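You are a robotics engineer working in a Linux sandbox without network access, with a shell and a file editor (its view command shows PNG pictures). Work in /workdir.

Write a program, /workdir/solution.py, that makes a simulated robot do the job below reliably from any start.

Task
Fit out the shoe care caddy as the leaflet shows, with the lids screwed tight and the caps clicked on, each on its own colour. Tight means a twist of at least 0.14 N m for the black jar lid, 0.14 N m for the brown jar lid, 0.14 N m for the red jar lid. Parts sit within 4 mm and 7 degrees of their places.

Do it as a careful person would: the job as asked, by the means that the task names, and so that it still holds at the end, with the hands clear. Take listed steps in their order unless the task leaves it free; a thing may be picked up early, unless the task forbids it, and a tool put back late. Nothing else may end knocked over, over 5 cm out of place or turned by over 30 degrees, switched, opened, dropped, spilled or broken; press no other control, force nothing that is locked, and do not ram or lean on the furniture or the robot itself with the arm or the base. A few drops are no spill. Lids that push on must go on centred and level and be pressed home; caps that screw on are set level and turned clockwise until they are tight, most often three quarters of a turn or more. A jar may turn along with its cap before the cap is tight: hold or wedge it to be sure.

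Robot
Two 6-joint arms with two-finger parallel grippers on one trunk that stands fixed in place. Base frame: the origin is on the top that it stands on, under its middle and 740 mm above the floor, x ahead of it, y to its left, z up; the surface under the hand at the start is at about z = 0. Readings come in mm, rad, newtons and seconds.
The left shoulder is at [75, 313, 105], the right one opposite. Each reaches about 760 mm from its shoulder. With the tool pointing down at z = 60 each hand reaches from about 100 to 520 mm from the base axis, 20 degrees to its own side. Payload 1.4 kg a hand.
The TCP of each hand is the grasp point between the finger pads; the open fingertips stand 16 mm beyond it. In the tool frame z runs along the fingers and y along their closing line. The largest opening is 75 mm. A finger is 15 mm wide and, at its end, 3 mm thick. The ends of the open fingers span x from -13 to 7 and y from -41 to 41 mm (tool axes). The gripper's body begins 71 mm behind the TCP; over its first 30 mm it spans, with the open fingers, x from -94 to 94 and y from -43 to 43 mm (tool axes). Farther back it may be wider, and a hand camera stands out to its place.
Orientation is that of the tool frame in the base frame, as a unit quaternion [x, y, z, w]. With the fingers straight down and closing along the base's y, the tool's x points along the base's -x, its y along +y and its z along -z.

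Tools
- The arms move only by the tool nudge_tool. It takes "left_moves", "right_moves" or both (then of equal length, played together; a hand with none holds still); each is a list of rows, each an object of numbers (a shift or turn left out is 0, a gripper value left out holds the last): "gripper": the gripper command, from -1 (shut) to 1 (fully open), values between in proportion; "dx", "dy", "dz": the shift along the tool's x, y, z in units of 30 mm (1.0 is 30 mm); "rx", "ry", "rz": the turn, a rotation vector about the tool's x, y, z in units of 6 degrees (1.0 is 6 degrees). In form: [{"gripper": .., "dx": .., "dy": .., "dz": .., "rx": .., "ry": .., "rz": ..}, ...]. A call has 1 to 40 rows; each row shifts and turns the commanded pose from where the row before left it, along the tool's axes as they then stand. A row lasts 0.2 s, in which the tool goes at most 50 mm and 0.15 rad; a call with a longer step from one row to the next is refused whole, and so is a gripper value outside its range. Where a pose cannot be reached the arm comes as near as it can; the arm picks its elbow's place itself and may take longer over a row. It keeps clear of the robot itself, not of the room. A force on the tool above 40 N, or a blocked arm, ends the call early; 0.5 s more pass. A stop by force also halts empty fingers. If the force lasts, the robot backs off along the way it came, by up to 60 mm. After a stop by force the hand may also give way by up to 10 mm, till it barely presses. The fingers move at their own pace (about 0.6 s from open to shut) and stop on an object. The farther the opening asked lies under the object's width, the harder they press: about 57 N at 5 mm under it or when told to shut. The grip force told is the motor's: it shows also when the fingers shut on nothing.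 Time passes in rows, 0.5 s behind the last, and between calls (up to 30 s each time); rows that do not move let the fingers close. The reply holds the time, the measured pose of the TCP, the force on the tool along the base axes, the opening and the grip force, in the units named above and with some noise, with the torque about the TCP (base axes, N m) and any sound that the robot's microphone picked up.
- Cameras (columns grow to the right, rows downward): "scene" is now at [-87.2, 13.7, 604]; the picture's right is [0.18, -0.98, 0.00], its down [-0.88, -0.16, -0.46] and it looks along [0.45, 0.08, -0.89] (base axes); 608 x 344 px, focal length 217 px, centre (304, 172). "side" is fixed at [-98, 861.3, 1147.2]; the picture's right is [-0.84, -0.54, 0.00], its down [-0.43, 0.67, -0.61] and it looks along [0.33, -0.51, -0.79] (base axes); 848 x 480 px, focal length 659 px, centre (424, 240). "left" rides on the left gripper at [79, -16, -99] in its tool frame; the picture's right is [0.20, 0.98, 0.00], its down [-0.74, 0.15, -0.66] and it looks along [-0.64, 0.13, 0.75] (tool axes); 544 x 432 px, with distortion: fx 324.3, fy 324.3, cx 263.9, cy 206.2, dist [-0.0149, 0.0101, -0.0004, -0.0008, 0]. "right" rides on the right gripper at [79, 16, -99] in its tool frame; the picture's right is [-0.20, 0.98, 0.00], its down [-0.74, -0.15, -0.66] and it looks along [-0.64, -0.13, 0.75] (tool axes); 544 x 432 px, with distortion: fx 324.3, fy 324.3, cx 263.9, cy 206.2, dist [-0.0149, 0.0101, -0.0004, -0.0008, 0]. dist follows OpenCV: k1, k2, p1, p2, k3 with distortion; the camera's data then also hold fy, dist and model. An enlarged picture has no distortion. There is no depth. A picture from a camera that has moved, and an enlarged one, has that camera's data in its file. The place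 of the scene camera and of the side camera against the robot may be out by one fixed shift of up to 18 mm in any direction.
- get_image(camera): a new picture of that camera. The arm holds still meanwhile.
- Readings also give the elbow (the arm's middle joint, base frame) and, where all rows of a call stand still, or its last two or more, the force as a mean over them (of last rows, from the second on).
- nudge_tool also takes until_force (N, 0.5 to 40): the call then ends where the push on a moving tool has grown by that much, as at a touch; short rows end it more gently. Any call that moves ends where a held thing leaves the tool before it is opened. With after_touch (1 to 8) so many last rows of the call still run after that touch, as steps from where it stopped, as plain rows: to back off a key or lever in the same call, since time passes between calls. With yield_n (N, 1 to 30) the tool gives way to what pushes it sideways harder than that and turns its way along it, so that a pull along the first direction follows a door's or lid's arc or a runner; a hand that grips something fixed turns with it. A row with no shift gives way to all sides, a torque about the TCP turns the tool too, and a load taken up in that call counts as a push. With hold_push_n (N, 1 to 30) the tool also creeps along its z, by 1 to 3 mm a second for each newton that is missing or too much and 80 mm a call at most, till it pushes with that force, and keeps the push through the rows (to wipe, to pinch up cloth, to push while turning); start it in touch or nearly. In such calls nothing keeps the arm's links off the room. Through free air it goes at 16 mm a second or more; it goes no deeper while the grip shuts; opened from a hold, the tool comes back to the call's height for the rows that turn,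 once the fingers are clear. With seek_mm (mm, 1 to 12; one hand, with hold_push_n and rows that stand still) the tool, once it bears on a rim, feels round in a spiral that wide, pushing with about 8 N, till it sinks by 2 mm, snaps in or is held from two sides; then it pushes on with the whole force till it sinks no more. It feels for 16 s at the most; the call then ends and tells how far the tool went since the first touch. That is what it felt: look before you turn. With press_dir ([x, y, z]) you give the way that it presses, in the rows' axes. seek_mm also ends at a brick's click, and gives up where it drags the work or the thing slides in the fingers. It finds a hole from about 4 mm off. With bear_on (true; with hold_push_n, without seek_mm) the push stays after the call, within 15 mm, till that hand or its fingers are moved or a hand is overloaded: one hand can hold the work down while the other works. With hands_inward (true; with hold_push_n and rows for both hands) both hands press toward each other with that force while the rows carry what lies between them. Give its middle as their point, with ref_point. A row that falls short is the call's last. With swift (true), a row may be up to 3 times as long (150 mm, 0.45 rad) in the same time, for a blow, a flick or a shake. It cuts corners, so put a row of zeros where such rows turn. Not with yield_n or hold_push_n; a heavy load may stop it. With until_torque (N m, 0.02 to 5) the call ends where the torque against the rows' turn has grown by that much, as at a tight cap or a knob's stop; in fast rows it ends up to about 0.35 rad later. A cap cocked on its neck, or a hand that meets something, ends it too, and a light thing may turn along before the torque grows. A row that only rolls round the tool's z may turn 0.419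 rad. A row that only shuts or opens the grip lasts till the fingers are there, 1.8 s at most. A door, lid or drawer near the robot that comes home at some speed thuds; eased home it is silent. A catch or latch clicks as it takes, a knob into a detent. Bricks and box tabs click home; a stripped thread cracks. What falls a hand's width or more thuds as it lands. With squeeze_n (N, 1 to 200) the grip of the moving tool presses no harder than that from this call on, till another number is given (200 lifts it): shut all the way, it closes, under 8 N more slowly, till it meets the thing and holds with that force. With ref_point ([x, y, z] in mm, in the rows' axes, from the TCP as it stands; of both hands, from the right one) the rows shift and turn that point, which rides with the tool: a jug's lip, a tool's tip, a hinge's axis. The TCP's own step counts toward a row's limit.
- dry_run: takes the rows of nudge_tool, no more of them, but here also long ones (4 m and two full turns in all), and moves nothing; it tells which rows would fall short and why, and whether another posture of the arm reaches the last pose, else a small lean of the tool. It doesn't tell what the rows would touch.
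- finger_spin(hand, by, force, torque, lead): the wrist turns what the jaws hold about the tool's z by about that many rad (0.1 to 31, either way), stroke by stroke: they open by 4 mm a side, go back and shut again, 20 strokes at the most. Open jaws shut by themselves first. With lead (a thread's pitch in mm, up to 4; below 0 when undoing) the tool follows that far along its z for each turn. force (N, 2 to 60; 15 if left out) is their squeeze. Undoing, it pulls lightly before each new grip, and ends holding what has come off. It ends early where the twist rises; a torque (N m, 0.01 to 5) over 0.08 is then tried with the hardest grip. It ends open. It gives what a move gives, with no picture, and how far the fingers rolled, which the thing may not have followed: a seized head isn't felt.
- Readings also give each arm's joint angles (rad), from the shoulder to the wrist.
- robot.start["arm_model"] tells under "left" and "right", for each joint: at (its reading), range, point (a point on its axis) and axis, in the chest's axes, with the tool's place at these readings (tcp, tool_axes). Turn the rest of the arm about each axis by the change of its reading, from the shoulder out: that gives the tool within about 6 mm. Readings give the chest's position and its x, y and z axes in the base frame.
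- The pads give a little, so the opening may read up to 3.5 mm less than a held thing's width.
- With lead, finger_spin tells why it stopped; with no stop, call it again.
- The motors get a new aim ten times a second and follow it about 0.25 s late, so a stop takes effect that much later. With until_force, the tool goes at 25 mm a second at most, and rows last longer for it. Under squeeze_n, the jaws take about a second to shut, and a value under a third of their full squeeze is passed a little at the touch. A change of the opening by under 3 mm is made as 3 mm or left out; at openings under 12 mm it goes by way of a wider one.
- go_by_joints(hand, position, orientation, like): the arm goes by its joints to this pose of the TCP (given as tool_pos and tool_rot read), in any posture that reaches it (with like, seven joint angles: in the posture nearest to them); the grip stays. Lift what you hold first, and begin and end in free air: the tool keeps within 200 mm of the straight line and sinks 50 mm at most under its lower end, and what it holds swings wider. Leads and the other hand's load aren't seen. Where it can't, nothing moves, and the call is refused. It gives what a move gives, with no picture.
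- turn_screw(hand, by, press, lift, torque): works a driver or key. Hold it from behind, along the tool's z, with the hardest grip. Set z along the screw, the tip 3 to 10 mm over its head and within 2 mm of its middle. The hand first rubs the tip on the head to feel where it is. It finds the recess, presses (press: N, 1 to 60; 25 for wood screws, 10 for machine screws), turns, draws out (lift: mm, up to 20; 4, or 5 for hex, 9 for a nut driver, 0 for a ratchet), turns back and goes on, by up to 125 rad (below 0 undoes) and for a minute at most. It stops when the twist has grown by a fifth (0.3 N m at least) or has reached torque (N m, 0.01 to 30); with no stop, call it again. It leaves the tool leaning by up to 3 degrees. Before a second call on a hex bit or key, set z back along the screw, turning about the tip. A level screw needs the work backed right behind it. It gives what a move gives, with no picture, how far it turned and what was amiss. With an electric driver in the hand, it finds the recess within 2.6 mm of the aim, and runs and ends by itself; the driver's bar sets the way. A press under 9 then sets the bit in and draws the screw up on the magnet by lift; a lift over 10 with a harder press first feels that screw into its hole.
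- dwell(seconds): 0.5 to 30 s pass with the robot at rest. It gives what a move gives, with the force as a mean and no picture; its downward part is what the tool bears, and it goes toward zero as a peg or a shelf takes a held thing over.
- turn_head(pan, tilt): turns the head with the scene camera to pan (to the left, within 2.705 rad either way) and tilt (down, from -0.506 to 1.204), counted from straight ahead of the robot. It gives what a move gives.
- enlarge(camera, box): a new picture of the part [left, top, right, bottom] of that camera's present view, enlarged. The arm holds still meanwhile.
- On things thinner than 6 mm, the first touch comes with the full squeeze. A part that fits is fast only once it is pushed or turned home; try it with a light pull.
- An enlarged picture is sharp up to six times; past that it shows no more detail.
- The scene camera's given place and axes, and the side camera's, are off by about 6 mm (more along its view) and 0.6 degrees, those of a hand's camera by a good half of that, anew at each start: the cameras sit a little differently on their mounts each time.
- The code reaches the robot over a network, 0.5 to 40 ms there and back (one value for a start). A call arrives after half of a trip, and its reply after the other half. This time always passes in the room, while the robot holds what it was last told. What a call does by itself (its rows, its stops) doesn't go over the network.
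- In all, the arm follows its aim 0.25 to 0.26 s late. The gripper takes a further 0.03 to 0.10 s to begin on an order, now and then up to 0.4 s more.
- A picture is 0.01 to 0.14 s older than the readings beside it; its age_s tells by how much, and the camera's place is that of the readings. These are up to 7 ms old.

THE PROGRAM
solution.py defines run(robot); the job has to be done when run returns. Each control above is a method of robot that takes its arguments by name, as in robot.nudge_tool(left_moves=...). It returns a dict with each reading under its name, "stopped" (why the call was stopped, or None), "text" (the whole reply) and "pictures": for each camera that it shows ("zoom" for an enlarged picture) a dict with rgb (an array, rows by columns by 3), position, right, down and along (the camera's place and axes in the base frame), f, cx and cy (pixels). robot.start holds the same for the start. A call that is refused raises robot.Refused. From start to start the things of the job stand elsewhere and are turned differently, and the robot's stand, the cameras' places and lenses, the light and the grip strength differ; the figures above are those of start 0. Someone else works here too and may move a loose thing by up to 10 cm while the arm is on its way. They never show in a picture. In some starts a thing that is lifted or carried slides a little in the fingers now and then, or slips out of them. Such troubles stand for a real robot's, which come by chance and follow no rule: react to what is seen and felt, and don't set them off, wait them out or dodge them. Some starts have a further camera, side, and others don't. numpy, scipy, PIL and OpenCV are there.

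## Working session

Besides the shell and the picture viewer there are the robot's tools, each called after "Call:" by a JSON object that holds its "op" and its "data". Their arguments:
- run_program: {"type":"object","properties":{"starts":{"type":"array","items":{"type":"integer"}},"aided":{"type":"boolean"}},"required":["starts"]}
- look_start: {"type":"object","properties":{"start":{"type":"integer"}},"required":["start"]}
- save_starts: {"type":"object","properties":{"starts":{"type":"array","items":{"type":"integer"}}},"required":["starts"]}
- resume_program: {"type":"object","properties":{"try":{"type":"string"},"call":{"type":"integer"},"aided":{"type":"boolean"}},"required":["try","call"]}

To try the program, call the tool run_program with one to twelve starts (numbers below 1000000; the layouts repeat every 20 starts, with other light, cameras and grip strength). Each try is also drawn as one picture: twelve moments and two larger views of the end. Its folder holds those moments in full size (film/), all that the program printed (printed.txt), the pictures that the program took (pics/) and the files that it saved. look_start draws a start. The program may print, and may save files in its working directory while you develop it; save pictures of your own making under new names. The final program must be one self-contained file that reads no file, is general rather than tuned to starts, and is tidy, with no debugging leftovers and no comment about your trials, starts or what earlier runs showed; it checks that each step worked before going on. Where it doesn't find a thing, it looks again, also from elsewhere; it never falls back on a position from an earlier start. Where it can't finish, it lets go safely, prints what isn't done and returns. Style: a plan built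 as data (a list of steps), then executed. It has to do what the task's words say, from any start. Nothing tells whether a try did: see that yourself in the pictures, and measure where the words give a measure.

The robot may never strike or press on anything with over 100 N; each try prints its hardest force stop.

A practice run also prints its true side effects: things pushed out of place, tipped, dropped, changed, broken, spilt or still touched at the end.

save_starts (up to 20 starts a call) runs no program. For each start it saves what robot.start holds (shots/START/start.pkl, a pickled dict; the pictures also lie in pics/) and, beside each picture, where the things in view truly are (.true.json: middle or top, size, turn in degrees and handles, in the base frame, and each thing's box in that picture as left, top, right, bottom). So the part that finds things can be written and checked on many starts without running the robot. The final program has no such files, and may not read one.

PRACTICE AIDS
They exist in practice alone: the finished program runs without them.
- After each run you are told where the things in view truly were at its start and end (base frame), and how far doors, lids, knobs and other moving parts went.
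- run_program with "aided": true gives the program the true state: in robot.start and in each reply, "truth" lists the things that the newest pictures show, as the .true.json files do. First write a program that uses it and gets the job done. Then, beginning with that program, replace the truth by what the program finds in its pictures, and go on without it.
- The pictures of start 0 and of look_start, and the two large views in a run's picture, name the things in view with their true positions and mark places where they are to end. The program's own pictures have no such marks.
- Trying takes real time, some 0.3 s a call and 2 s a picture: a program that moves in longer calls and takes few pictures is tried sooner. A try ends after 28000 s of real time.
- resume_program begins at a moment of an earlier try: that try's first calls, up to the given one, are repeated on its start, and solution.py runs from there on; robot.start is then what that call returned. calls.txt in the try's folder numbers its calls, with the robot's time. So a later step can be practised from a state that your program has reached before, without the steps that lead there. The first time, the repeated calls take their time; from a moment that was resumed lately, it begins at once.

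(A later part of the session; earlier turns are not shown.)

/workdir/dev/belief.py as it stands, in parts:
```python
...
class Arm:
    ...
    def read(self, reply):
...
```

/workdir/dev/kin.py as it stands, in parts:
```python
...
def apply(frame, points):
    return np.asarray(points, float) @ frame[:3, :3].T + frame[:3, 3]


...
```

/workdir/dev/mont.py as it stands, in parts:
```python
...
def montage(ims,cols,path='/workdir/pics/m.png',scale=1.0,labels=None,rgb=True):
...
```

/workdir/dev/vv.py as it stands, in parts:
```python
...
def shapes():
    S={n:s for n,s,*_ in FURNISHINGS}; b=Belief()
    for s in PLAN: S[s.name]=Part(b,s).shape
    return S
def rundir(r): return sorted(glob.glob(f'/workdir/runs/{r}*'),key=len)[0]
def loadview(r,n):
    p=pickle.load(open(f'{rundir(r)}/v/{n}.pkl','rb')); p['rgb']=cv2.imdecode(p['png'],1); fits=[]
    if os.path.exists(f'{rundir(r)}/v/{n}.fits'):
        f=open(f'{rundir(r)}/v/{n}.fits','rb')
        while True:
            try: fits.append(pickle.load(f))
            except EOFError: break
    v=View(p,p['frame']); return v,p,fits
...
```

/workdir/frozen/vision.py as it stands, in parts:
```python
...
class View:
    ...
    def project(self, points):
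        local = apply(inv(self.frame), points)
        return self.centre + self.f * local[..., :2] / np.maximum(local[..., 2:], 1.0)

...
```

View /workdir/pics/m.png

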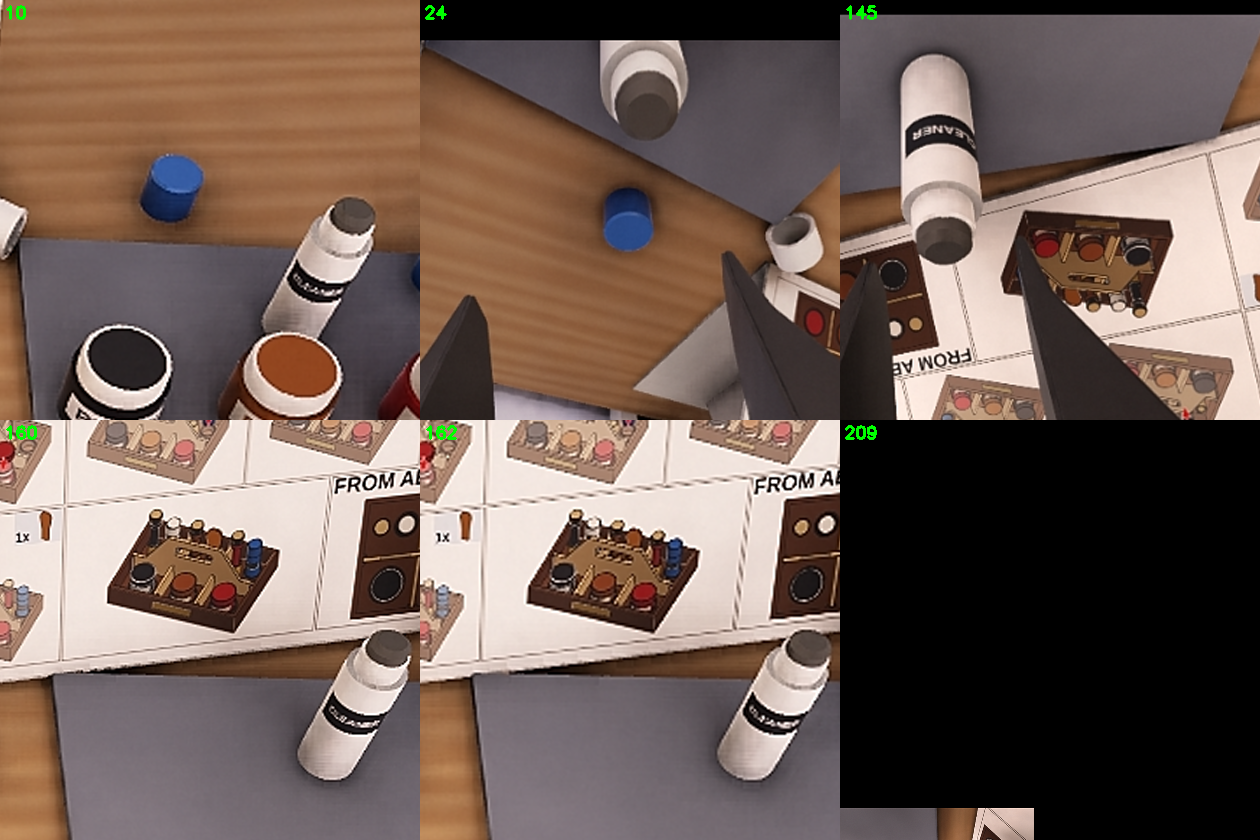

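```bash
cd /workdir/dev; export OMP_NUM_THREADS=1; grep -n "f=2[0-9][0-9] " ../runs/039_start1/log.txt | cut -c1-60 | head; grep -n "leaflet" ../runs/039_start1/log.txt | cut -c1-170; ls ../runs/039_start1 ../runs/039_start1/film; cat ../runs/039_start1/printed.txt; python - <<'E'
from vv import *
import re
ns=[int(m) for m in re.findall(r'view (\d+) #\d+ cam=.*? f=2\d\d ',open('/workdir/runs/039_start1/log.txt').read())][:4]
montage([loadview('039_start1',n)[0].rgb for n in ns],2,labels=ns)
E
```

```text
7:view 3 #4 cam=[-77.4  -0.1 611.7] f=220 cpu=1 wall=18
1256:view 146 #565 cam=[-73.57  -6.66 611.9 ] f=220 cpu=175 
1380:view 177 #615 cam=[-73.23  -7.17 611.88] f=220 cpu=199 
1406:view 185 #627 cam=[-73.28  -7.25 611.84] f=220 cpu=203 
1548:view 210 #688 cam=[-73.1   -7.81 611.97] f=220 cpu=305 
1624:view 231 #722 cam=[-73.1   -7.83 611.95] f=220 cpu=321 
1707:view 265 #779 cam=[-73.13  -7.85 611.92] f=220 cpu=357 
1793:view 299 #836 cam=[-73.15  -7.87 611.9 ] f=220 cpu=388 
1878:view 333 #893 cam=[-73.17  -7.89 611.87] f=220 cpu=423 
1960:view 367 #950 cam=[-73.19  -7.91 611.85] f=220 cpu=459 
60:   fit v9 leaflet: share 0.44 n 114 blur 6.7 d [12.6  10.82  0.18] [ 0.   -0.02 -4.89] chi 1.8
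61:   fit v9 leaflet: share 0.44 n 114 blur 6.6 d [0.09 0.05 0.14] [ 0.   -0.01 -0.04] chi 0.2
62:   fit v9 leaflet: share 0.52 n 127 blur 7.0 d [ -2.1  -11.41  -0.16] [-0.    0.01 -5.77] chi 1.7
63:   fit v9 leaflet: share 0.50 n 114 blur 7.0 d [ -7.22 -38.55  -0.03] [-0.01  0.01  3.28] chi 3.1
64:   fit v9 leaflet: share 0.44 n 114 blur 6.7 d [  9.24 -20.96   0.19] [-0.   -0.02 -4.9 ] chi 2.1
65:   fit v9 leaflet: share 0.44 n 114 blur 6.6 d [0.1  0.   0.15] [ 0.   -0.01 -0.03] chi 0.2
66:furnishing leaflet [(0.27, array([617.,  76.])), (0.28, array([569.,  39.])), (0.27, array([617.,  76.]))]
67:   fit v9 leaflet: share 0.50 n 114 blur 6.9 d [-0.29 -0.09 -0.  ] [-0.    0.    0.14] chi 0.0
../runs/039_start1:
calls.txt
ck
film
film.png
log.txt
pics
printed.txt
solution.py
spring.pkl
v

../runs/039_start1/film:
00_0s.png
01_72s.png
02_134s.png
03_238s.png
04_374s.png
05_574s.png
06_793s.png
07_1019s.png
08_1154s.png
09_1321s.png
10_1534s.png
11_1753s.png
white bottle: the blue cap is not where it was
blue bottle: the blue bottle is not where it was
blue bottle: the blue bottle is not where it was
blue cap: the blue cap is not where it was
blue cap: the blue cap is not to be seen
blue cap: the blue cap is not to be seen
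blue cap: the blue cap is not to be seen
blue cap: the blue cap is not to be seen
blue cap: the blue cap is not to be seen
blue cap: the blue cap is not to be seen
the blue cap could not be fitted
Not done: blue cap, black dauber, brown dauber, red dauber, shoe horn
```

View /workdir/pics/m.png

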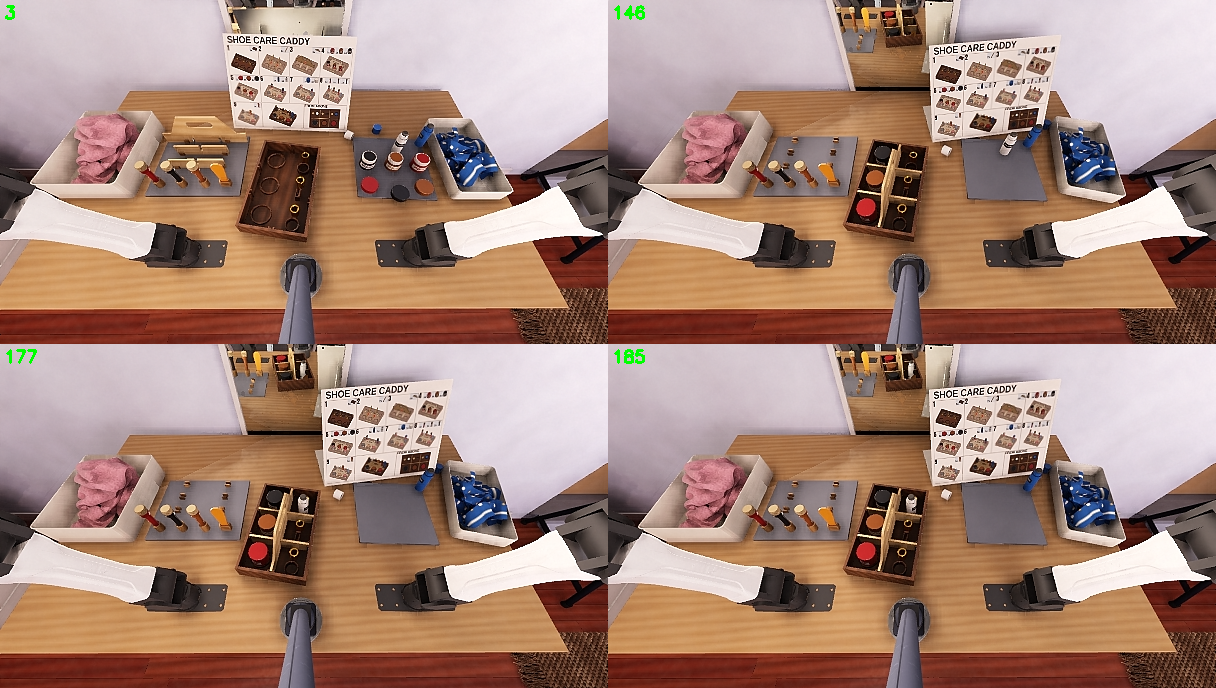

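```bash
cd /workdir/dev; export OMP_NUM_THREADS=1; W=170 ./lg 039_start1 | grep "^#\|^leg\|checkpoint" | sed -n 1,75p | awk '{print}' | cut -c1-150
```

```text
#1 t=7.2 l n=31 tool=[23.3 698.4 239.6] F=[-0.5 1.5 1.1] M=[0. 0.02 -0.01] w=75.0 ff=0.0 
#2 t=13.5 r n=28 tool=[25.6 -700. 240.1] F=[-0.2 -1.3 1.] M=[-0.02 -0.02 -0.01] w=75.0 ff=0.0 
#17 t=57.3 l n=18 tool=[264.5 316.5 166.4] F=[1. -0.1 0.5] M=[0. 0.02 -0.02] w=75.0 ff=0.0 
#19 t=60.9 l n=10 tool=[169.26 77.99 170.46] F=[-0.5 1.4 -0.9] M=[-0.03 -0.01 -0.03] w=75.0 ff=0.1 
#21 t=64.6 l n=11 tool=[231.71 139.32 172.62] F=[-0.3 -0.2 0.4] M=[0.02 -0.02 0.02] w=75.0 ff=0.1 
#23 t=71.5 l n=28 tool=[27.04 705.11 237.79] F=[0.3 -2.3 -1.3] M=[-0.03 0.01 0.] w=75.0 ff=0.1 
#24 t=76.0 r n=19 tool=[258.4 -290.9 145.7] F=[1.2 -0.3 1.] M=[-0.01 -0.01 0.02] w=75.0 ff=0.1 
#26 t=80.4 r n=16 tool=[249.6 -28.8 164.3] F=[-0.6 1. 0.7] M=[-0.01 0.04 -0.04] w=75.0 ff=0.0 
#28 t=84.8 r n=12 tool=[180.54 17.77 165.34] F=[0. 1.9 0.6] M=[-0.04 -0.01 0.04] w=75.0 ff=0.0 
#30 t=89.2 r n=13 tool=[273.05 -309.41 160.86] F=[1.4 0.3 0.6] M=[-0.03 0.04 -0.02] w=75.0 ff=0.2 
#32 t=93.8 r n=7 tool=[251.21 -413.84 160.97] F=[1.2 -0.5 1.] M=[0.03 -0.01 -0.01] w=75.0 ff=0.0 
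#34 t=98.1 r n=8 tool=[424.52 -336.23 160.9] F=[1.5 -0.6 1.3] M=[0.03 0.02 0.03] w=75.0 ff=0.1 
=== checkpoint 35 survey
leg first divider left to caddy costs [np.float64(5.1)] hold [-18.36 0. 36.53] [0.17 0. -0.98]
#36 t=106.1 r n=21 tool=[17.19 -693.85 235.3] F=[-0.4 -1.2 0.8] M=[0. -0.06 0.02] w=75.0 ff=0.0 
#37 t=111.6 l n=24 g=18.0 tool=[393.77 299.92 88.39] F=[0.1 -0.2 1.] M=[-0.02 0.03 -0.05] w=17.8 ff=0.1 
#39 t=112.9 l n=1 tool=[392.44 299.09 86.27] F=[0.3 0. 1.4] M=[0. 0. 0.] w=17.8 ff=0.1 
#40 t=115.0 l n=8 tool=[392.51 305.81 44.26] F=[0.7 -0.1 0.6] M=[0. 0.02 0.02] w=17.8 ff=0.0 
#42 t=116.4 l n=1 {'squeeze_n': 200} g=0.0 tool=[392.02 305.44 44.44] F=[-0.6 0.4 -0.6] M=[0.03 -0.02 0.] w=5.0 ff=58.8 
#43 t=118.0 l n=5 tool=[391.93 306.21 62.99] F=[-0.2 -0.2 -0.7] M=[-0.02 -0.03 0.] w=5.0 ff=59.0 
#45 t=127.0 l n=40 tool=[300.55 61.78 179.98] F=[0. 0. -0.2] M=[0.01 0. 0.] w=5.0 ff=58.4 
#46 t=128.2 l n=3 tool=[301.24 58.17 137.9] F=[1.4 -1.6 -0.1] M=[0. 0.01 -0.01] w=5.0 ff=58.5 
#48 t=130.4 l n=6 tool=[301.27 58.73 97.38] F=[0.2 0.3 0.1] M=[0.02 0.02 0.03] w=5.0 ff=58.6 
#51 t=132.3 l n=3 tool=[300.91 58.79 89.38] F=[0.6 -0.4 0.3] M=[0.02 0. 0.02] w=5.0 ff=58.7 
#52 t=134.1 l n=6 tool=[301.64 58.85 80.39] F=[0.3 -0.4 0.3] M=[0.04 -0.02 0.02] w=5.0 ff=58.7 
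#53 t=135.8 l n=6 tool=[301.98 59.13 71.91] F=[-0.1 0.1 -0.6] M=[0. 0.02 0.] w=5.0 ff=59.1 
#54 t=137.6 l n=6 tool=[301.59 58.71 62.52] F=[-0.3 0.2 0.] M=[0.01 0. 0.] w=5.0 ff=58.9 
#55 t=139.3 l n=6 tool=[301.1 58.29 51.81] F=[0.3 0.7 0.4] M=[0.03 0. 0.] w=5.0 ff=58.8 
#56 t=141.1 l n=6 tool=[301.04 58.08 44.32] F=[0.6 -0.4 9.2] M=[-0.11 0. 0.02] w=5.0 ff=59.1 
#57 t=142.1 l n=2 tool=[301.24 58.58 44.83] F=[-0.8 0.6 0.1] M=[0.02 0.02 0.02] w=5.0 ff=58.9 
#58 t=143.3 l n=1 g=13.0 tool=[302.21 58.45 45.34] F=[-0.3 0.9 0.2] M=[0.02 -0.01 -0.02] w=13.0 ff=0.1 
#59 t=145.4 l n=8 tool=[303.11 64.2 86.15] F=[0.2 -0.5 -0.9] M=[0. -0.02 0.] w=13.0 ff=0.0 
=== checkpoint 61 done first divider
leg second divider left to caddy costs [np.float64(4.7)] hold [-18.36 0. 36.53] [0.17 0. -0.98]
#62 t=154.1 l n=30 g=18.0 tool=[339.68 299.21 86.47] F=[0.6 -0.1 -0.4] M=[-0.01 0. -0.01] w=18.0 ff=0.1 
#64 t=155.2 l n=1 tool=[336.13 301.27 86.13] F=[-0.4 0. -0.7] M=[0.03 0. 0.] w=18.0 ff=0.0 
#65 t=157.3 l n=8 tool=[337.73 309.38 45.05] F=[-0.1 -0.2 -0.4] M=[0.01 0.03 0.01] w=18.0 ff=0.1 
#67 t=158.3 l n=1 tool=[337.58 308.95 44.08] F=[0.1 0.6 1.4] M=[0.03 -0.03 0.01] w=18.0 ff=0.2 
#68 t=159.3 l n=1 {'squeeze_n': 200} g=0.0 tool=[337.91 309.26 43.95] F=[1.3 -1. 0.7] M=[0.01 -0.01 0.02] w=5.0 ff=59.2 
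#69 t=160.8 l n=5 tool=[338.03 309.75 63.06] F=[-0.2 -0.3 -1.] M=[-0.03 -0.05 0.01] w=5.0 ff=59.0 
#71 t=169.9 l n=40 tool=[207.18 75.38 165.33] F=[0.7 1.2 -0.9] M=[-0.02 0. -0.01] w=5.0 ff=58.8 
#72 t=170.9 l n=2 tool=[206.83 72.65 136.22] F=[0.3 -0.9 0.6] M=[0.02 -0.02 0.04] w=5.0 ff=59.1 
#74 t=173.2 l n=6 tool=[207.71 75.23 97.12] F=[-0.6 0.2 0.3] M=[0.02 0.04 -0.04] w=5.0 ff=59.3 
#77 t=175.2 l n=3 tool=[207.75 74.83 88.03] F=[-0.9 1.6 -1.5] M=[-0.02 -0.02 -0.01] w=5.0 ff=58.7 
#78 t=176.9 l n=6 tool=[207.76 75.74 80.49] F=[-0.4 -0.6 0.8] M=[0.03 0.02 -0.01] w=5.0 ff=59.0 
#79 t=178.7 l n=6 tool=[208.21 75.13 70.94] F=[-0.7 -0.9 -0.2] M=[0.02 0.01 -0.01] w=5.0 ff=59.2 
#80 t=180.5 l n=6 tool=[208.21 75.74 61.3] F=[1. -0.3 0.3] M=[0.02 0.05 0.01] w=5.0 ff=58.9 
#81 t=182.2 l n=6 tool=[207.98 75.62 51.88] F=[-0.2 -1.2 0.4] M=[0.03 -0.04 0.01] w=5.0 ff=58.7 
#82 t=184.0 l n=6 tool=[208.06 75.53 43.39] F=[-0.3 -1.1 9.7] M=[0. 0.04 -0.02] w=5.0 ff=59.4 
#83 t=184.9 l n=2 tool=[208.16 75.62 44.] F=[-0.6 -0.8 1.5] M=[0.11 -0.01 0.03] w=5.0 ff=59.0 
#84 t=185.9 l n=1 g=13.0 tool=[208.05 75.42 44.] F=[-0.8 -0.2 1.1] M=[-0.04 0.04 0.01] w=13.0 ff=0.1 
#85 t=188.0 l n=8 tool=[208.75 82.08 85.19] F=[0. 0.5 -0.2] M=[0. 0.03 -0.02] w=13.0 ff=0.0 
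=== checkpoint 87 done second divider
leg handle panel left to caddy costs [np.float64(5.9)] hold [81.64 0. 65.53] [0.17 0. -0.98]
#88 t=197.7 l n=34 g=18.0 tool=[448.15 393.09 146.56] F=[1.4 0.5 1.] M=[0.01 -0.02 -0.01] w=18.0 ff=0.0 
#90 t=201.1 l n=12 tool=[450.73 405.41 74.93] F=[-0.1 -0.5 0.4] M=[-0.02 0. 0.01] w=18.0 ff=0.1 
#92 t=202.3 l n=1 tool=[450.04 406.54 73.5] F=[-1.2 -1.1 0.1] M=[-0.01 -0.01 -0.03] w=18.0 ff=0.1 
#93 t=203.2 l n=1 {'squeeze_n': 200} g=0.0 tool=[450.09 407.25 73.21] F=[0.5 -0.1 0.8] M=[0. -0.01 -0.05] w=5.2 ff=59.2 
#94 t=205.0 l n=6 tool=[451.17 408.09 92.02] F=[-1.3 -0.2 -1.2] M=[0.03 -0.02 0.01] w=5.2 ff=59.3 
#96 t=210.4 l n=21 tool=[329.21 38.07 174.5] F=[-1.1 1.1 -2.8] M=[0. -0.11 0.02] w=5.2 ff=59.3 
#98 t=212.8 l n=7 tool=[332.3 34.8 126.33] F=[0.9 -1.1 -0.7] M=[0.02 -0.06 0.01] w=5.2 ff=58.5 
#101 t=214.9 l n=3 tool=[332.2 34.66 118.13] F=[0.1 -1.4 -0.2] M=[0.03 -0.06 0.02] w=5.2 ff=58.9 
#102 t=216.6 l n=6 tool=[332.16 34.65 109.67] F=[-0.2 -0.2 -0.8] M=[-0.02 -0.07 -0.02] w=5.2 ff=58.8 
#103 t=218.4 l n=6 tool=[332.32 34.43 101.66] F=[0.9 0. -1.7] M=[-0.01 -0.04 0.02] w=5.2 ff=58.9 
#104 t=220.1 l n=6 tool=[331.87 34.33 90.33] F=[0.5 -0.8 -0.3] M=[-0.03 -0.01 0.01] w=5.2 ff=58.9 
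#105 t=221.9 l n=6 tool=[332.03 34.11 81.94] F=[0.6 0. -0.9] M=[-0.04 -0.09 0.04] w=5.2 ff=58.4 
#106 t=223.6 l n=6 tool=[330.9 34.04 74.7] F=[2. -1.4 7.2] M=[0.1 0.14 0.] w=5.2 ff=59.3 
#107 t=224.6 l n=2 tool=[331.31 34.23 75.12] F=[-0.2 0.3 0.] M=[0.01 -0.08 0.05] w=5.2 ff=59.2 
#108 t=225.6 l n=1 g=13.0 tool=[331.21 34.13 75.22] F=[0.4 0. -0.5] M=[0. -0.01 0.02] w=13.2 ff=0.0 
#109 t=228.5 l n=12 tool=[318.98 36.75 149.75] F=[-1.3 1.4 -1.3] M=[-0.01 -0.03 -0.01] w=13.2 ff=0.0 
=== checkpoint 111 done handle panel
leg black jar right to caddy costs [np.float64(6.1)] hold [-3.36 0. 34.53] [0.17 0. -0.98]
#112 t=237.7 l n=28 tool=[34.18 707.93 243.65] F=[-0.7 -2.3 -1.2] M=[0.01 0.06 0.02] w=13.2 ff=0.0 
#113 t=243.2 r n=24 g=62.0 tool=[331.52 -233.06 86.71] F=[0.7 -0.5 1.] M=[-0.02 0.01 0.05] w=62.0 ff=0.1 
#115 t=244.2 r n=1 tool=[328.89 -229.81 88.71] F=[-1.5 -0.6 -0.1] M=[-0.03 -0.04 0.01] w=62.0 ff=0.0 
```

View /workdir/runs/039_start1/film.png

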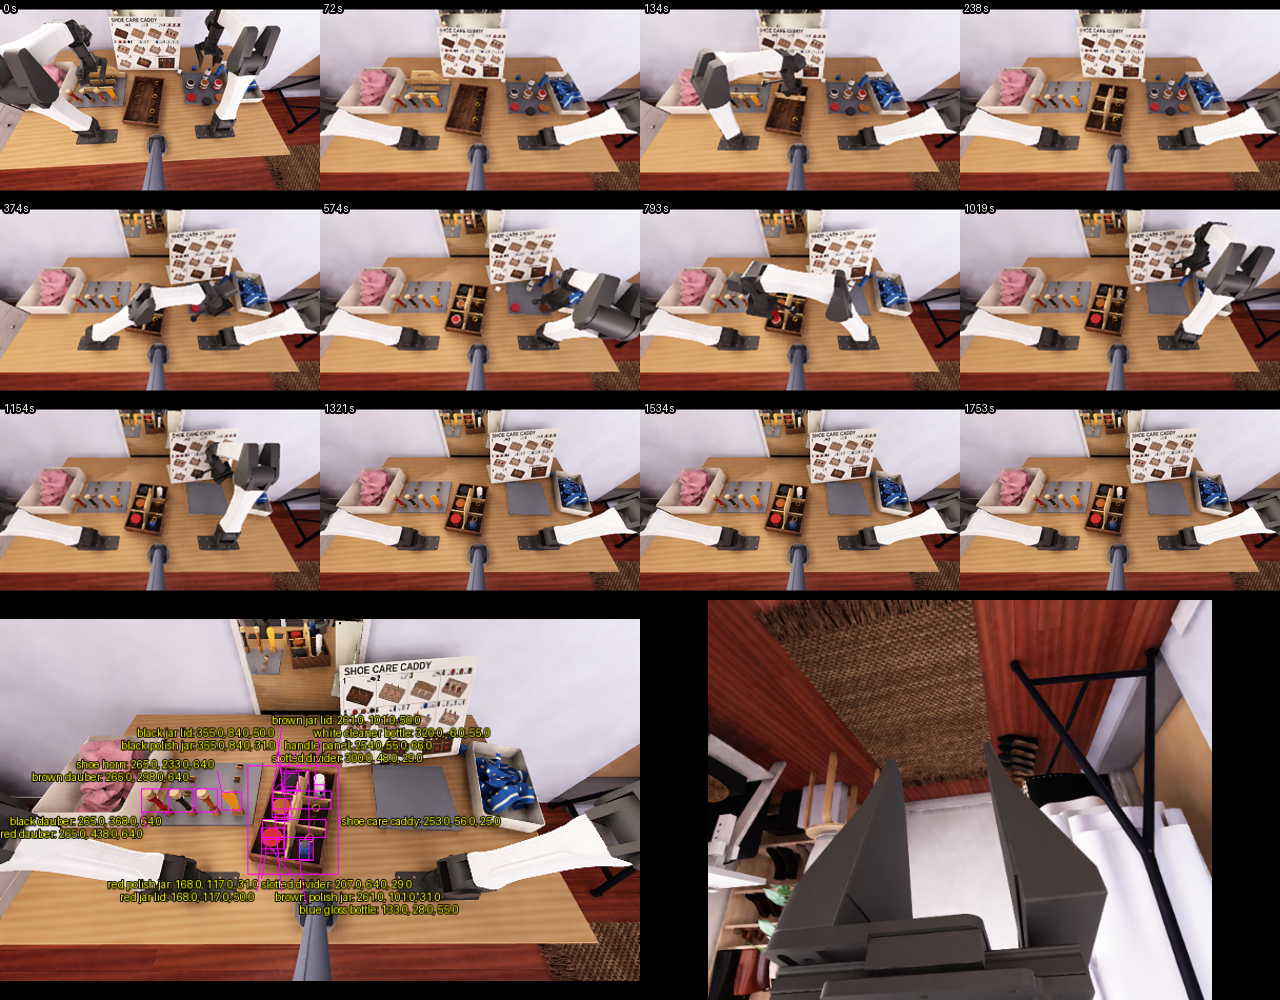

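```bash
cd /workdir/dev; export OMP_NUM_THREADS=1; W=170 ./lg 039_start1 "done handle panel" | grep "^#\|^leg\|checkpoint\|^view" | sed -n 1,130p | grep -v " n=[1-6] " | cut -c1-140; python - <<'E'
from vv import *
montage([cv2.resize(loadview('039_start1',n)[0].rgb,(408,300)) for n in range(48,72,2)],4,labels=list(range(48,72,2)))
E
```

```text
=== checkpoint 111 done handle panel
leg black jar right to caddy costs [np.float64(6.1)] hold [-3.36 0. 34.53] [0.17 0. -0.98]
#112 t=237.7 l n=28 tool=[34.18 707.93 243.65] F=[-0.7 -2.3 -1.2] M=[0.01 0.06 0.02] w=13.2 ff=0.0 
#113 t=243.2 r n=24 g=62.0 tool=[331.52 -233.06 86.71] F=[0.7 -0.5 1.] M=[-0.02 0.01 0.05] w=62.0 ff=0.1 
view 49 #114 cam=[242.7 -276.14 172.14] f=324
#116 t=246.4 r n=8 tool=[335.3 -223.59 43.18] F=[-0.7 -0.7 0.3] M=[0.01 0.04 0.02] w=62.0 ff=0.1 
view 50 #117 cam=[247.54 -268.23 128.9] f=324
view 51 #120 cam=[247.37 -267.32 142.52] f=324
#121 t=253.7 r n=17 tool=[350.13 72.44 103.92] F=[-2.5 -2.5 -1.6] M=[0. -0.02 -0.02] w=48.8 ff=59.2 
view 52 #122 cam=[308.44 -22.85 182.8] f=324
#123 t=257.5 r n=7 tool=[353.09 72.77 61.46] F=[0.8 2.4 -0.2] M=[-0.01 0.04 -0.02] w=48.8 ff=59.1 
view 53 #124 cam=[314.82 -16.97 148.19] f=324
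view 54 #125 cam=[-75.6 -5.1 610.21] f=1000
#131 t=267.1 r n=8 tool=[351.53 65.97 92.14] F=[-0.8 -1.3 -1.5] M=[0.02 -0.04 -0.03] w=56.8 ff=0.0 
view 55 #132 cam=[312.62 -25.18 177.11] f=324
view 56 #133 cam=[-75.49 -5.15 610.23] f=900
=== checkpoint 133 done black jar
leg brown jar right to caddy costs [np.float64(8.8)] hold [-3.36 0. 34.53] [0.17 0. -0.98]
#134 t=275.5 r n=22 g=62.0 tool=[319.2 -300.66 87.24] F=[1.8 1.5 0.6] M=[0.07 0.02 0.03] w=61.8 ff=0.1 
view 57 #135 cam=[236.6 -246.36 172.52] f=324
#137 t=278.8 r n=8 tool=[330.83 -303.68 43.46] F=[0.5 0.4 1.] M=[0.01 0.03 -0.02] w=61.8 ff=0.0 
view 58 #138 cam=[247.96 -249.47 128.64] f=324
view 59 #142 cam=[248.93 -251.34 141.37] f=324
#143 t=288.8 r n=26 tool=[260.75 91.33 102.66] F=[0. 0.4 -0.5] M=[0.01 0. -0.01] w=48.5 ff=59.5 
view 60 #144 cam=[222.78 2.28 190.37] f=324
view 61 #146 cam=[219.56 -0.5 147.14] f=324
view 62 #147 cam=[-75.12 -5.87 610.43] f=1000
#153 t=303.1 r n=8 tool=[256.09 84.44 88.53] F=[-1.2 -1.1 -0.3] M=[0.02 0.02 0.02] w=56.5 ff=0.1 
view 63 #154 cam=[217.62 -5.91 174.69] f=324
view 64 #155 cam=[-74.93 -5.87 610.57] f=900
=== checkpoint 155 done brown jar
leg red jar right to caddy costs [np.float64(5.9)] hold [-3.36 0. 34.53] [0.17 0. -0.98]
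#156 t=312.9 r n=26 g=62.0 tool=[316.75 -395.35 89.55] F=[0.7 -0.9 0.5] M=[0.02 0.01 0.] w=61.5 ff=0.0 
view 65 #157 cam=[228.7 -440.23 174.99] f=324
#159 t=316.2 r n=8 tool=[326.13 -390.75 43.22] F=[0.4 0.2 0.8] M=[-0.01 0. 0.] w=61.5 ff=0.0 
view 66 #160 cam=[238.05 -436.29 128.25] f=324
view 67 #163 cam=[237.18 -436.61 140.64] f=324
#164 t=327.7 r n=36 tool=[168.13 109.17 99.68] F=[0.1 2.2 0.2] M=[0. 0.02 0.01] w=48.8 ff=59.3 
view 68 #165 cam=[129.96 18.5 185.54] f=324
view 69 #167 cam=[128.4 17.4 145.83] f=324
view 70 #168 cam=[-74.32 -6.57 610.69] f=999
#174 t=339.8 r n=8 tool=[164.28 102.8 89.23] F=[0.9 1. -0.6] M=[-0.01 -0.02 -0.05] w=56.8 ff=0.0 
view 71 #175 cam=[125.18 10.42 172.76] f=324
view 72 #176 cam=[-74.24 -6.66 610.83] f=900
=== checkpoint 176 done red jar
leg black lid left to black jar costs [np.float64(8.6)] hold [-6.67 0. 19.84] [0.64 0. -0.77]
#177 t=354.6 r n=40 tool=[12.09 -694.61 249.7] F=[0. -2.4 1.1] M=[0.02 0.05 0.01] w=56.8 ff=0.0 
#179 t=364.1 l n=40 g=64.0 tool=[359.93 -202.75 105.5] F=[-0.7 0.8 0.2] M=[0.05 0.01 -0.03] w=63.5 ff=0.1 
#180 t=366.0 l n=7 g=64.0 tool=[212.91 -271.21 57.66] F=[0.2 -0.9 0.1] M=[0.03 0. -0.01] w=63.5 ff=0.1 
view 73 #181 cam=[156.83 -164.03 81.89] f=324
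#183 t=370.2 l n=7 tool=[215.1 -302.48 30.56] F=[-2. 4.3 0.] M=[-0.06 0.01 0.02] w=63.5 ff=0.1 
view 74 #184 cam=[157.66 -195.57 52.75] f=324
view 75 #188 cam=[157.25 -194.66 65.3] f=324
#189 t=379.7 l n=23 tool=[355.01 84.36 126.67] F=[0.9 -0.1 0.7] M=[-0.01 0.04 -0.01] w=51.0 ff=58.5 
view 76 #190 cam=[339.53 204.45 150.4] f=324
view 77 #192 cam=[339.98 202.62 105.61] f=324
view 78 #193 cam=[-74.29 -6.15 610.9] f=1000
#194 t=387.7 l n=11 tool=[356.37 82.59 77.43] F=[-0.6 0. -0.5] M=[0.01 -0.04 -0.02] w=51.0 ff=59.3 
#199 t=394.5 l n=7 tool=[355.96 105.5 98.02] F=[-0.2 0.4 -0.7] M=[-0.01 0. 0.04] w=59.0 ff=0.0 
view 79 #200 cam=[339.92 222.13 134.83] f=324
view 80 #201 cam=[-74.2 -6.18 610.94] f=900
#202 t=405.8 l n=30 tool=[35.35 706.21 241.77] F=[-0.5 2.2 1.] M=[-0.02 0. -0.03] w=59.0 ff=0.0 
#203 t=413.5 r n=35 g=64.0 tool=[355.68 61.83 101.75] F=[-1.3 -2.3 0.] M=[0.02 -0.02 -0.01] w=63.8 ff=0.0 
view 81 #204 cam=[333.64 -41.08 178.98] f=324
#206 t=417.7 r n=7 tool=[353.72 69.96 68.42] F=[3.1 1. 9.5] M=[-0.23 0.58 0.05] w=63.8 ff=0.1 
view 82 #207 cam=[330.3 -37.62 138.57] f=324
#213 t=427.6 r n=14 tool=[348.33 70.84 64.65] F=[-2.2 -3.5 7.] M=[0.14 0.19 0.05] w=51.0 ff=58.8 
#216 t=431.9 r n=10 tool=[356.1 74.75 60.18] F=[-0.7 -1.2 -0.5] M=[-0.01 0. -0.04] w=59.0 ff=0.0 
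view 83 #217 cam=[333.71 -28.54 136.83] f=324
#221 t=439.8 r n=14 tool=[353.16 75.45 58.77] F=[0.1 0.2 9.6] M=[-0.25 -0.02 0.05] w=51.0 ff=58.5 
#224 t=444.2 r n=10 tool=[356.23 74.31 59.31] F=[-0.4 -1.2 -0.2] M=[0. 0. -0.02] w=59.0 ff=0.1 
view 84 #225 cam=[333.95 -29.06 135.89] f=324
#228 t=451.4 r n=14 tool=[353.5 74.34 56.81] F=[-0.5 -2. 11.3] M=[-0.24 -0.21 0.05] w=50.8 ff=58.5 
#231 t=455.6 r n=10 tool=[356.28 74. 58.46] F=[-1.7 -1. -0.5] M=[0. 0. 0.01] w=58.8 ff=0.0 
view 85 #232 cam=[333.96 -29.13 135.36] f=324
```

View /workdir/pics/m.png

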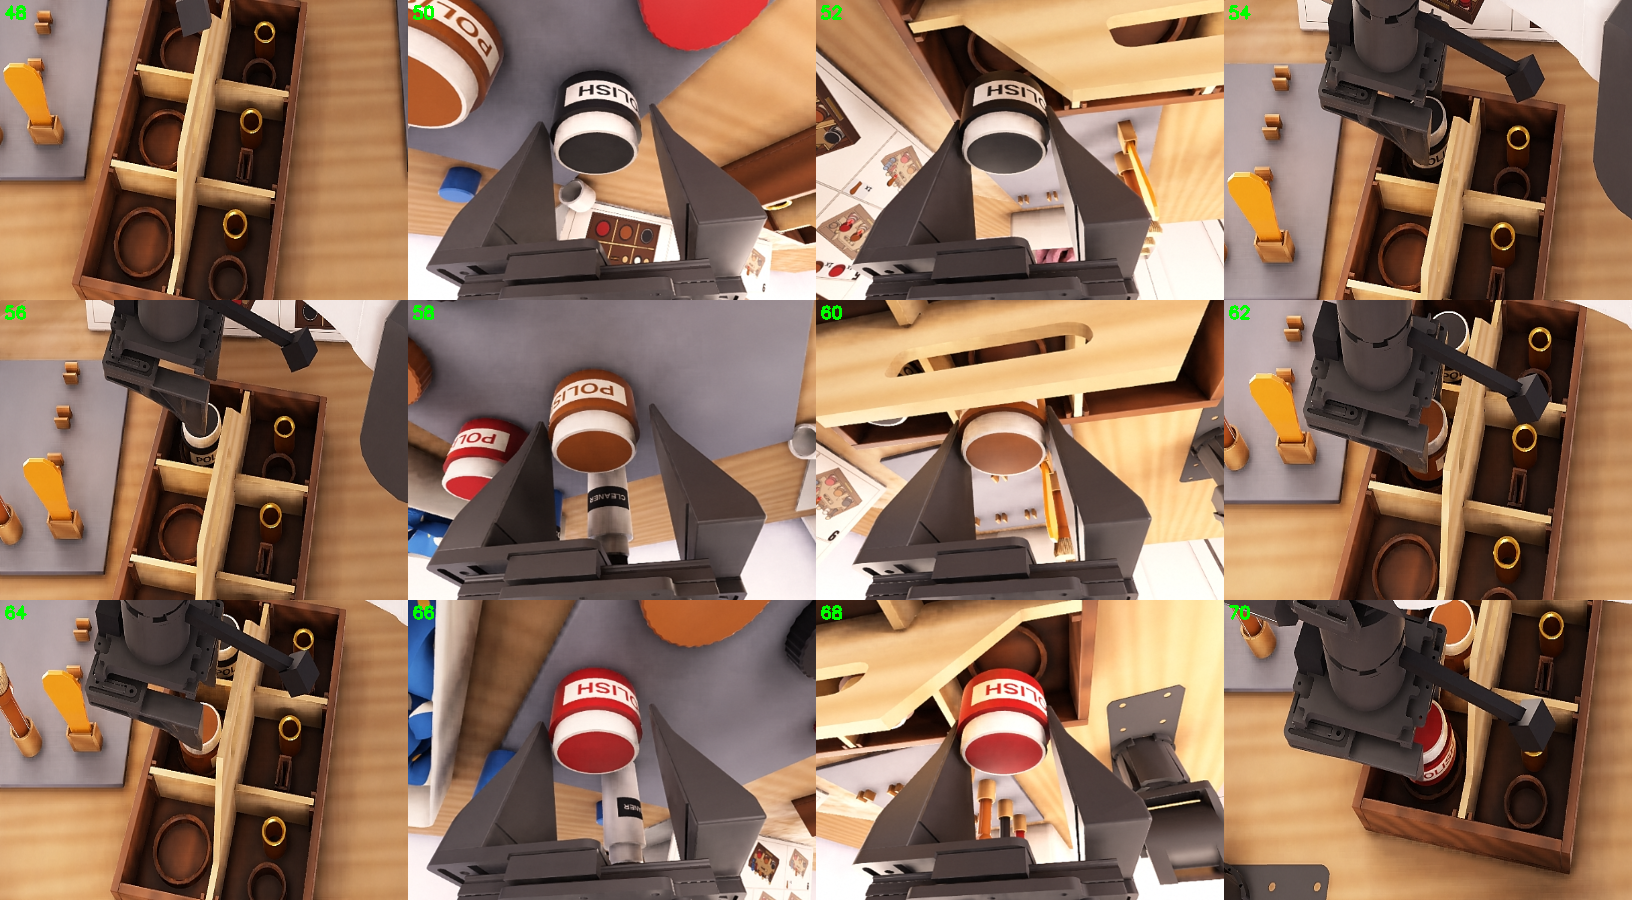

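```bash
cd /workdir/dev; export OMP_NUM_THREADS=1; cat > l1.py <<'E'
from vv import *
import re
runs=['035_start0','039_start1','035_start2','038_start3','039_start4','039_start5','039_start7','039_start8','039_start9','039_start10','034_start12','038_start13','036_start14','039_start15','039_start16','039_start17','038_start18','038_start19']
if __name__=='__main__':
  ims=[];S=shapes();labs=[]
  for r in runs:
    if not os.path.exists(f'{rundir(r)}/v/12.pkl'): print('no',r); continue
    v,p,f=loadview(r,3); q=loadview(r,12)[1]; fr=q['things'].get('leaflet'); v.frame=q['frame'] if q['frame'][2,3]>500 else v.frame
    im=cv2.resize(v.rgb,None,fx=1.6,fy=1.6,interpolation=cv2.INTER_CUBIC)
    if fr is not None:
        c=np.array([(0.553*z,y,z) for z,y in((0,-212),(0,212),(266,212),(266,-212))])
        cv2.polylines(im,[((v.project(apply(fr,c))+.5)*1.6).astype(np.int32)],True,(0,255,0),1)
        print(r,fr[:2,3].round(),np.degrees(np.arctan2(fr[1,0],fr[0,0])).round(1))
    ims.append(im[20:270,300:640]); labs.append(r)
  montage(ims,5,labels=labs)
E
python l1.py
```

```text
035_start0 [528. 118.] 0.0
039_start1 [569.  39.] -2.4
035_start2 [537.  47.] -1.7
038_start3 [498. 155.] -0.7
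039_start4 [517. 111.] 0.4
039_start5 [483. 109.] -1.9
039_start7 [534.  10.] -1.5
039_start8 [540. 108.] 0.0
039_start9 [540. 117.] -0.4
039_start10 [581. 153.] 4.3
no 034_start12
038_start13 [521.  38.] -0.5
036_start14 [533.  70.] 0.1
039_start15 [514.  -7.] 0.7
039_start16 [524. 120.] 0.0
039_start17 [524. 121.] 0.1
038_start18 [472. 157.] 0.1
038_start19 [514. 104.] 0.2
```

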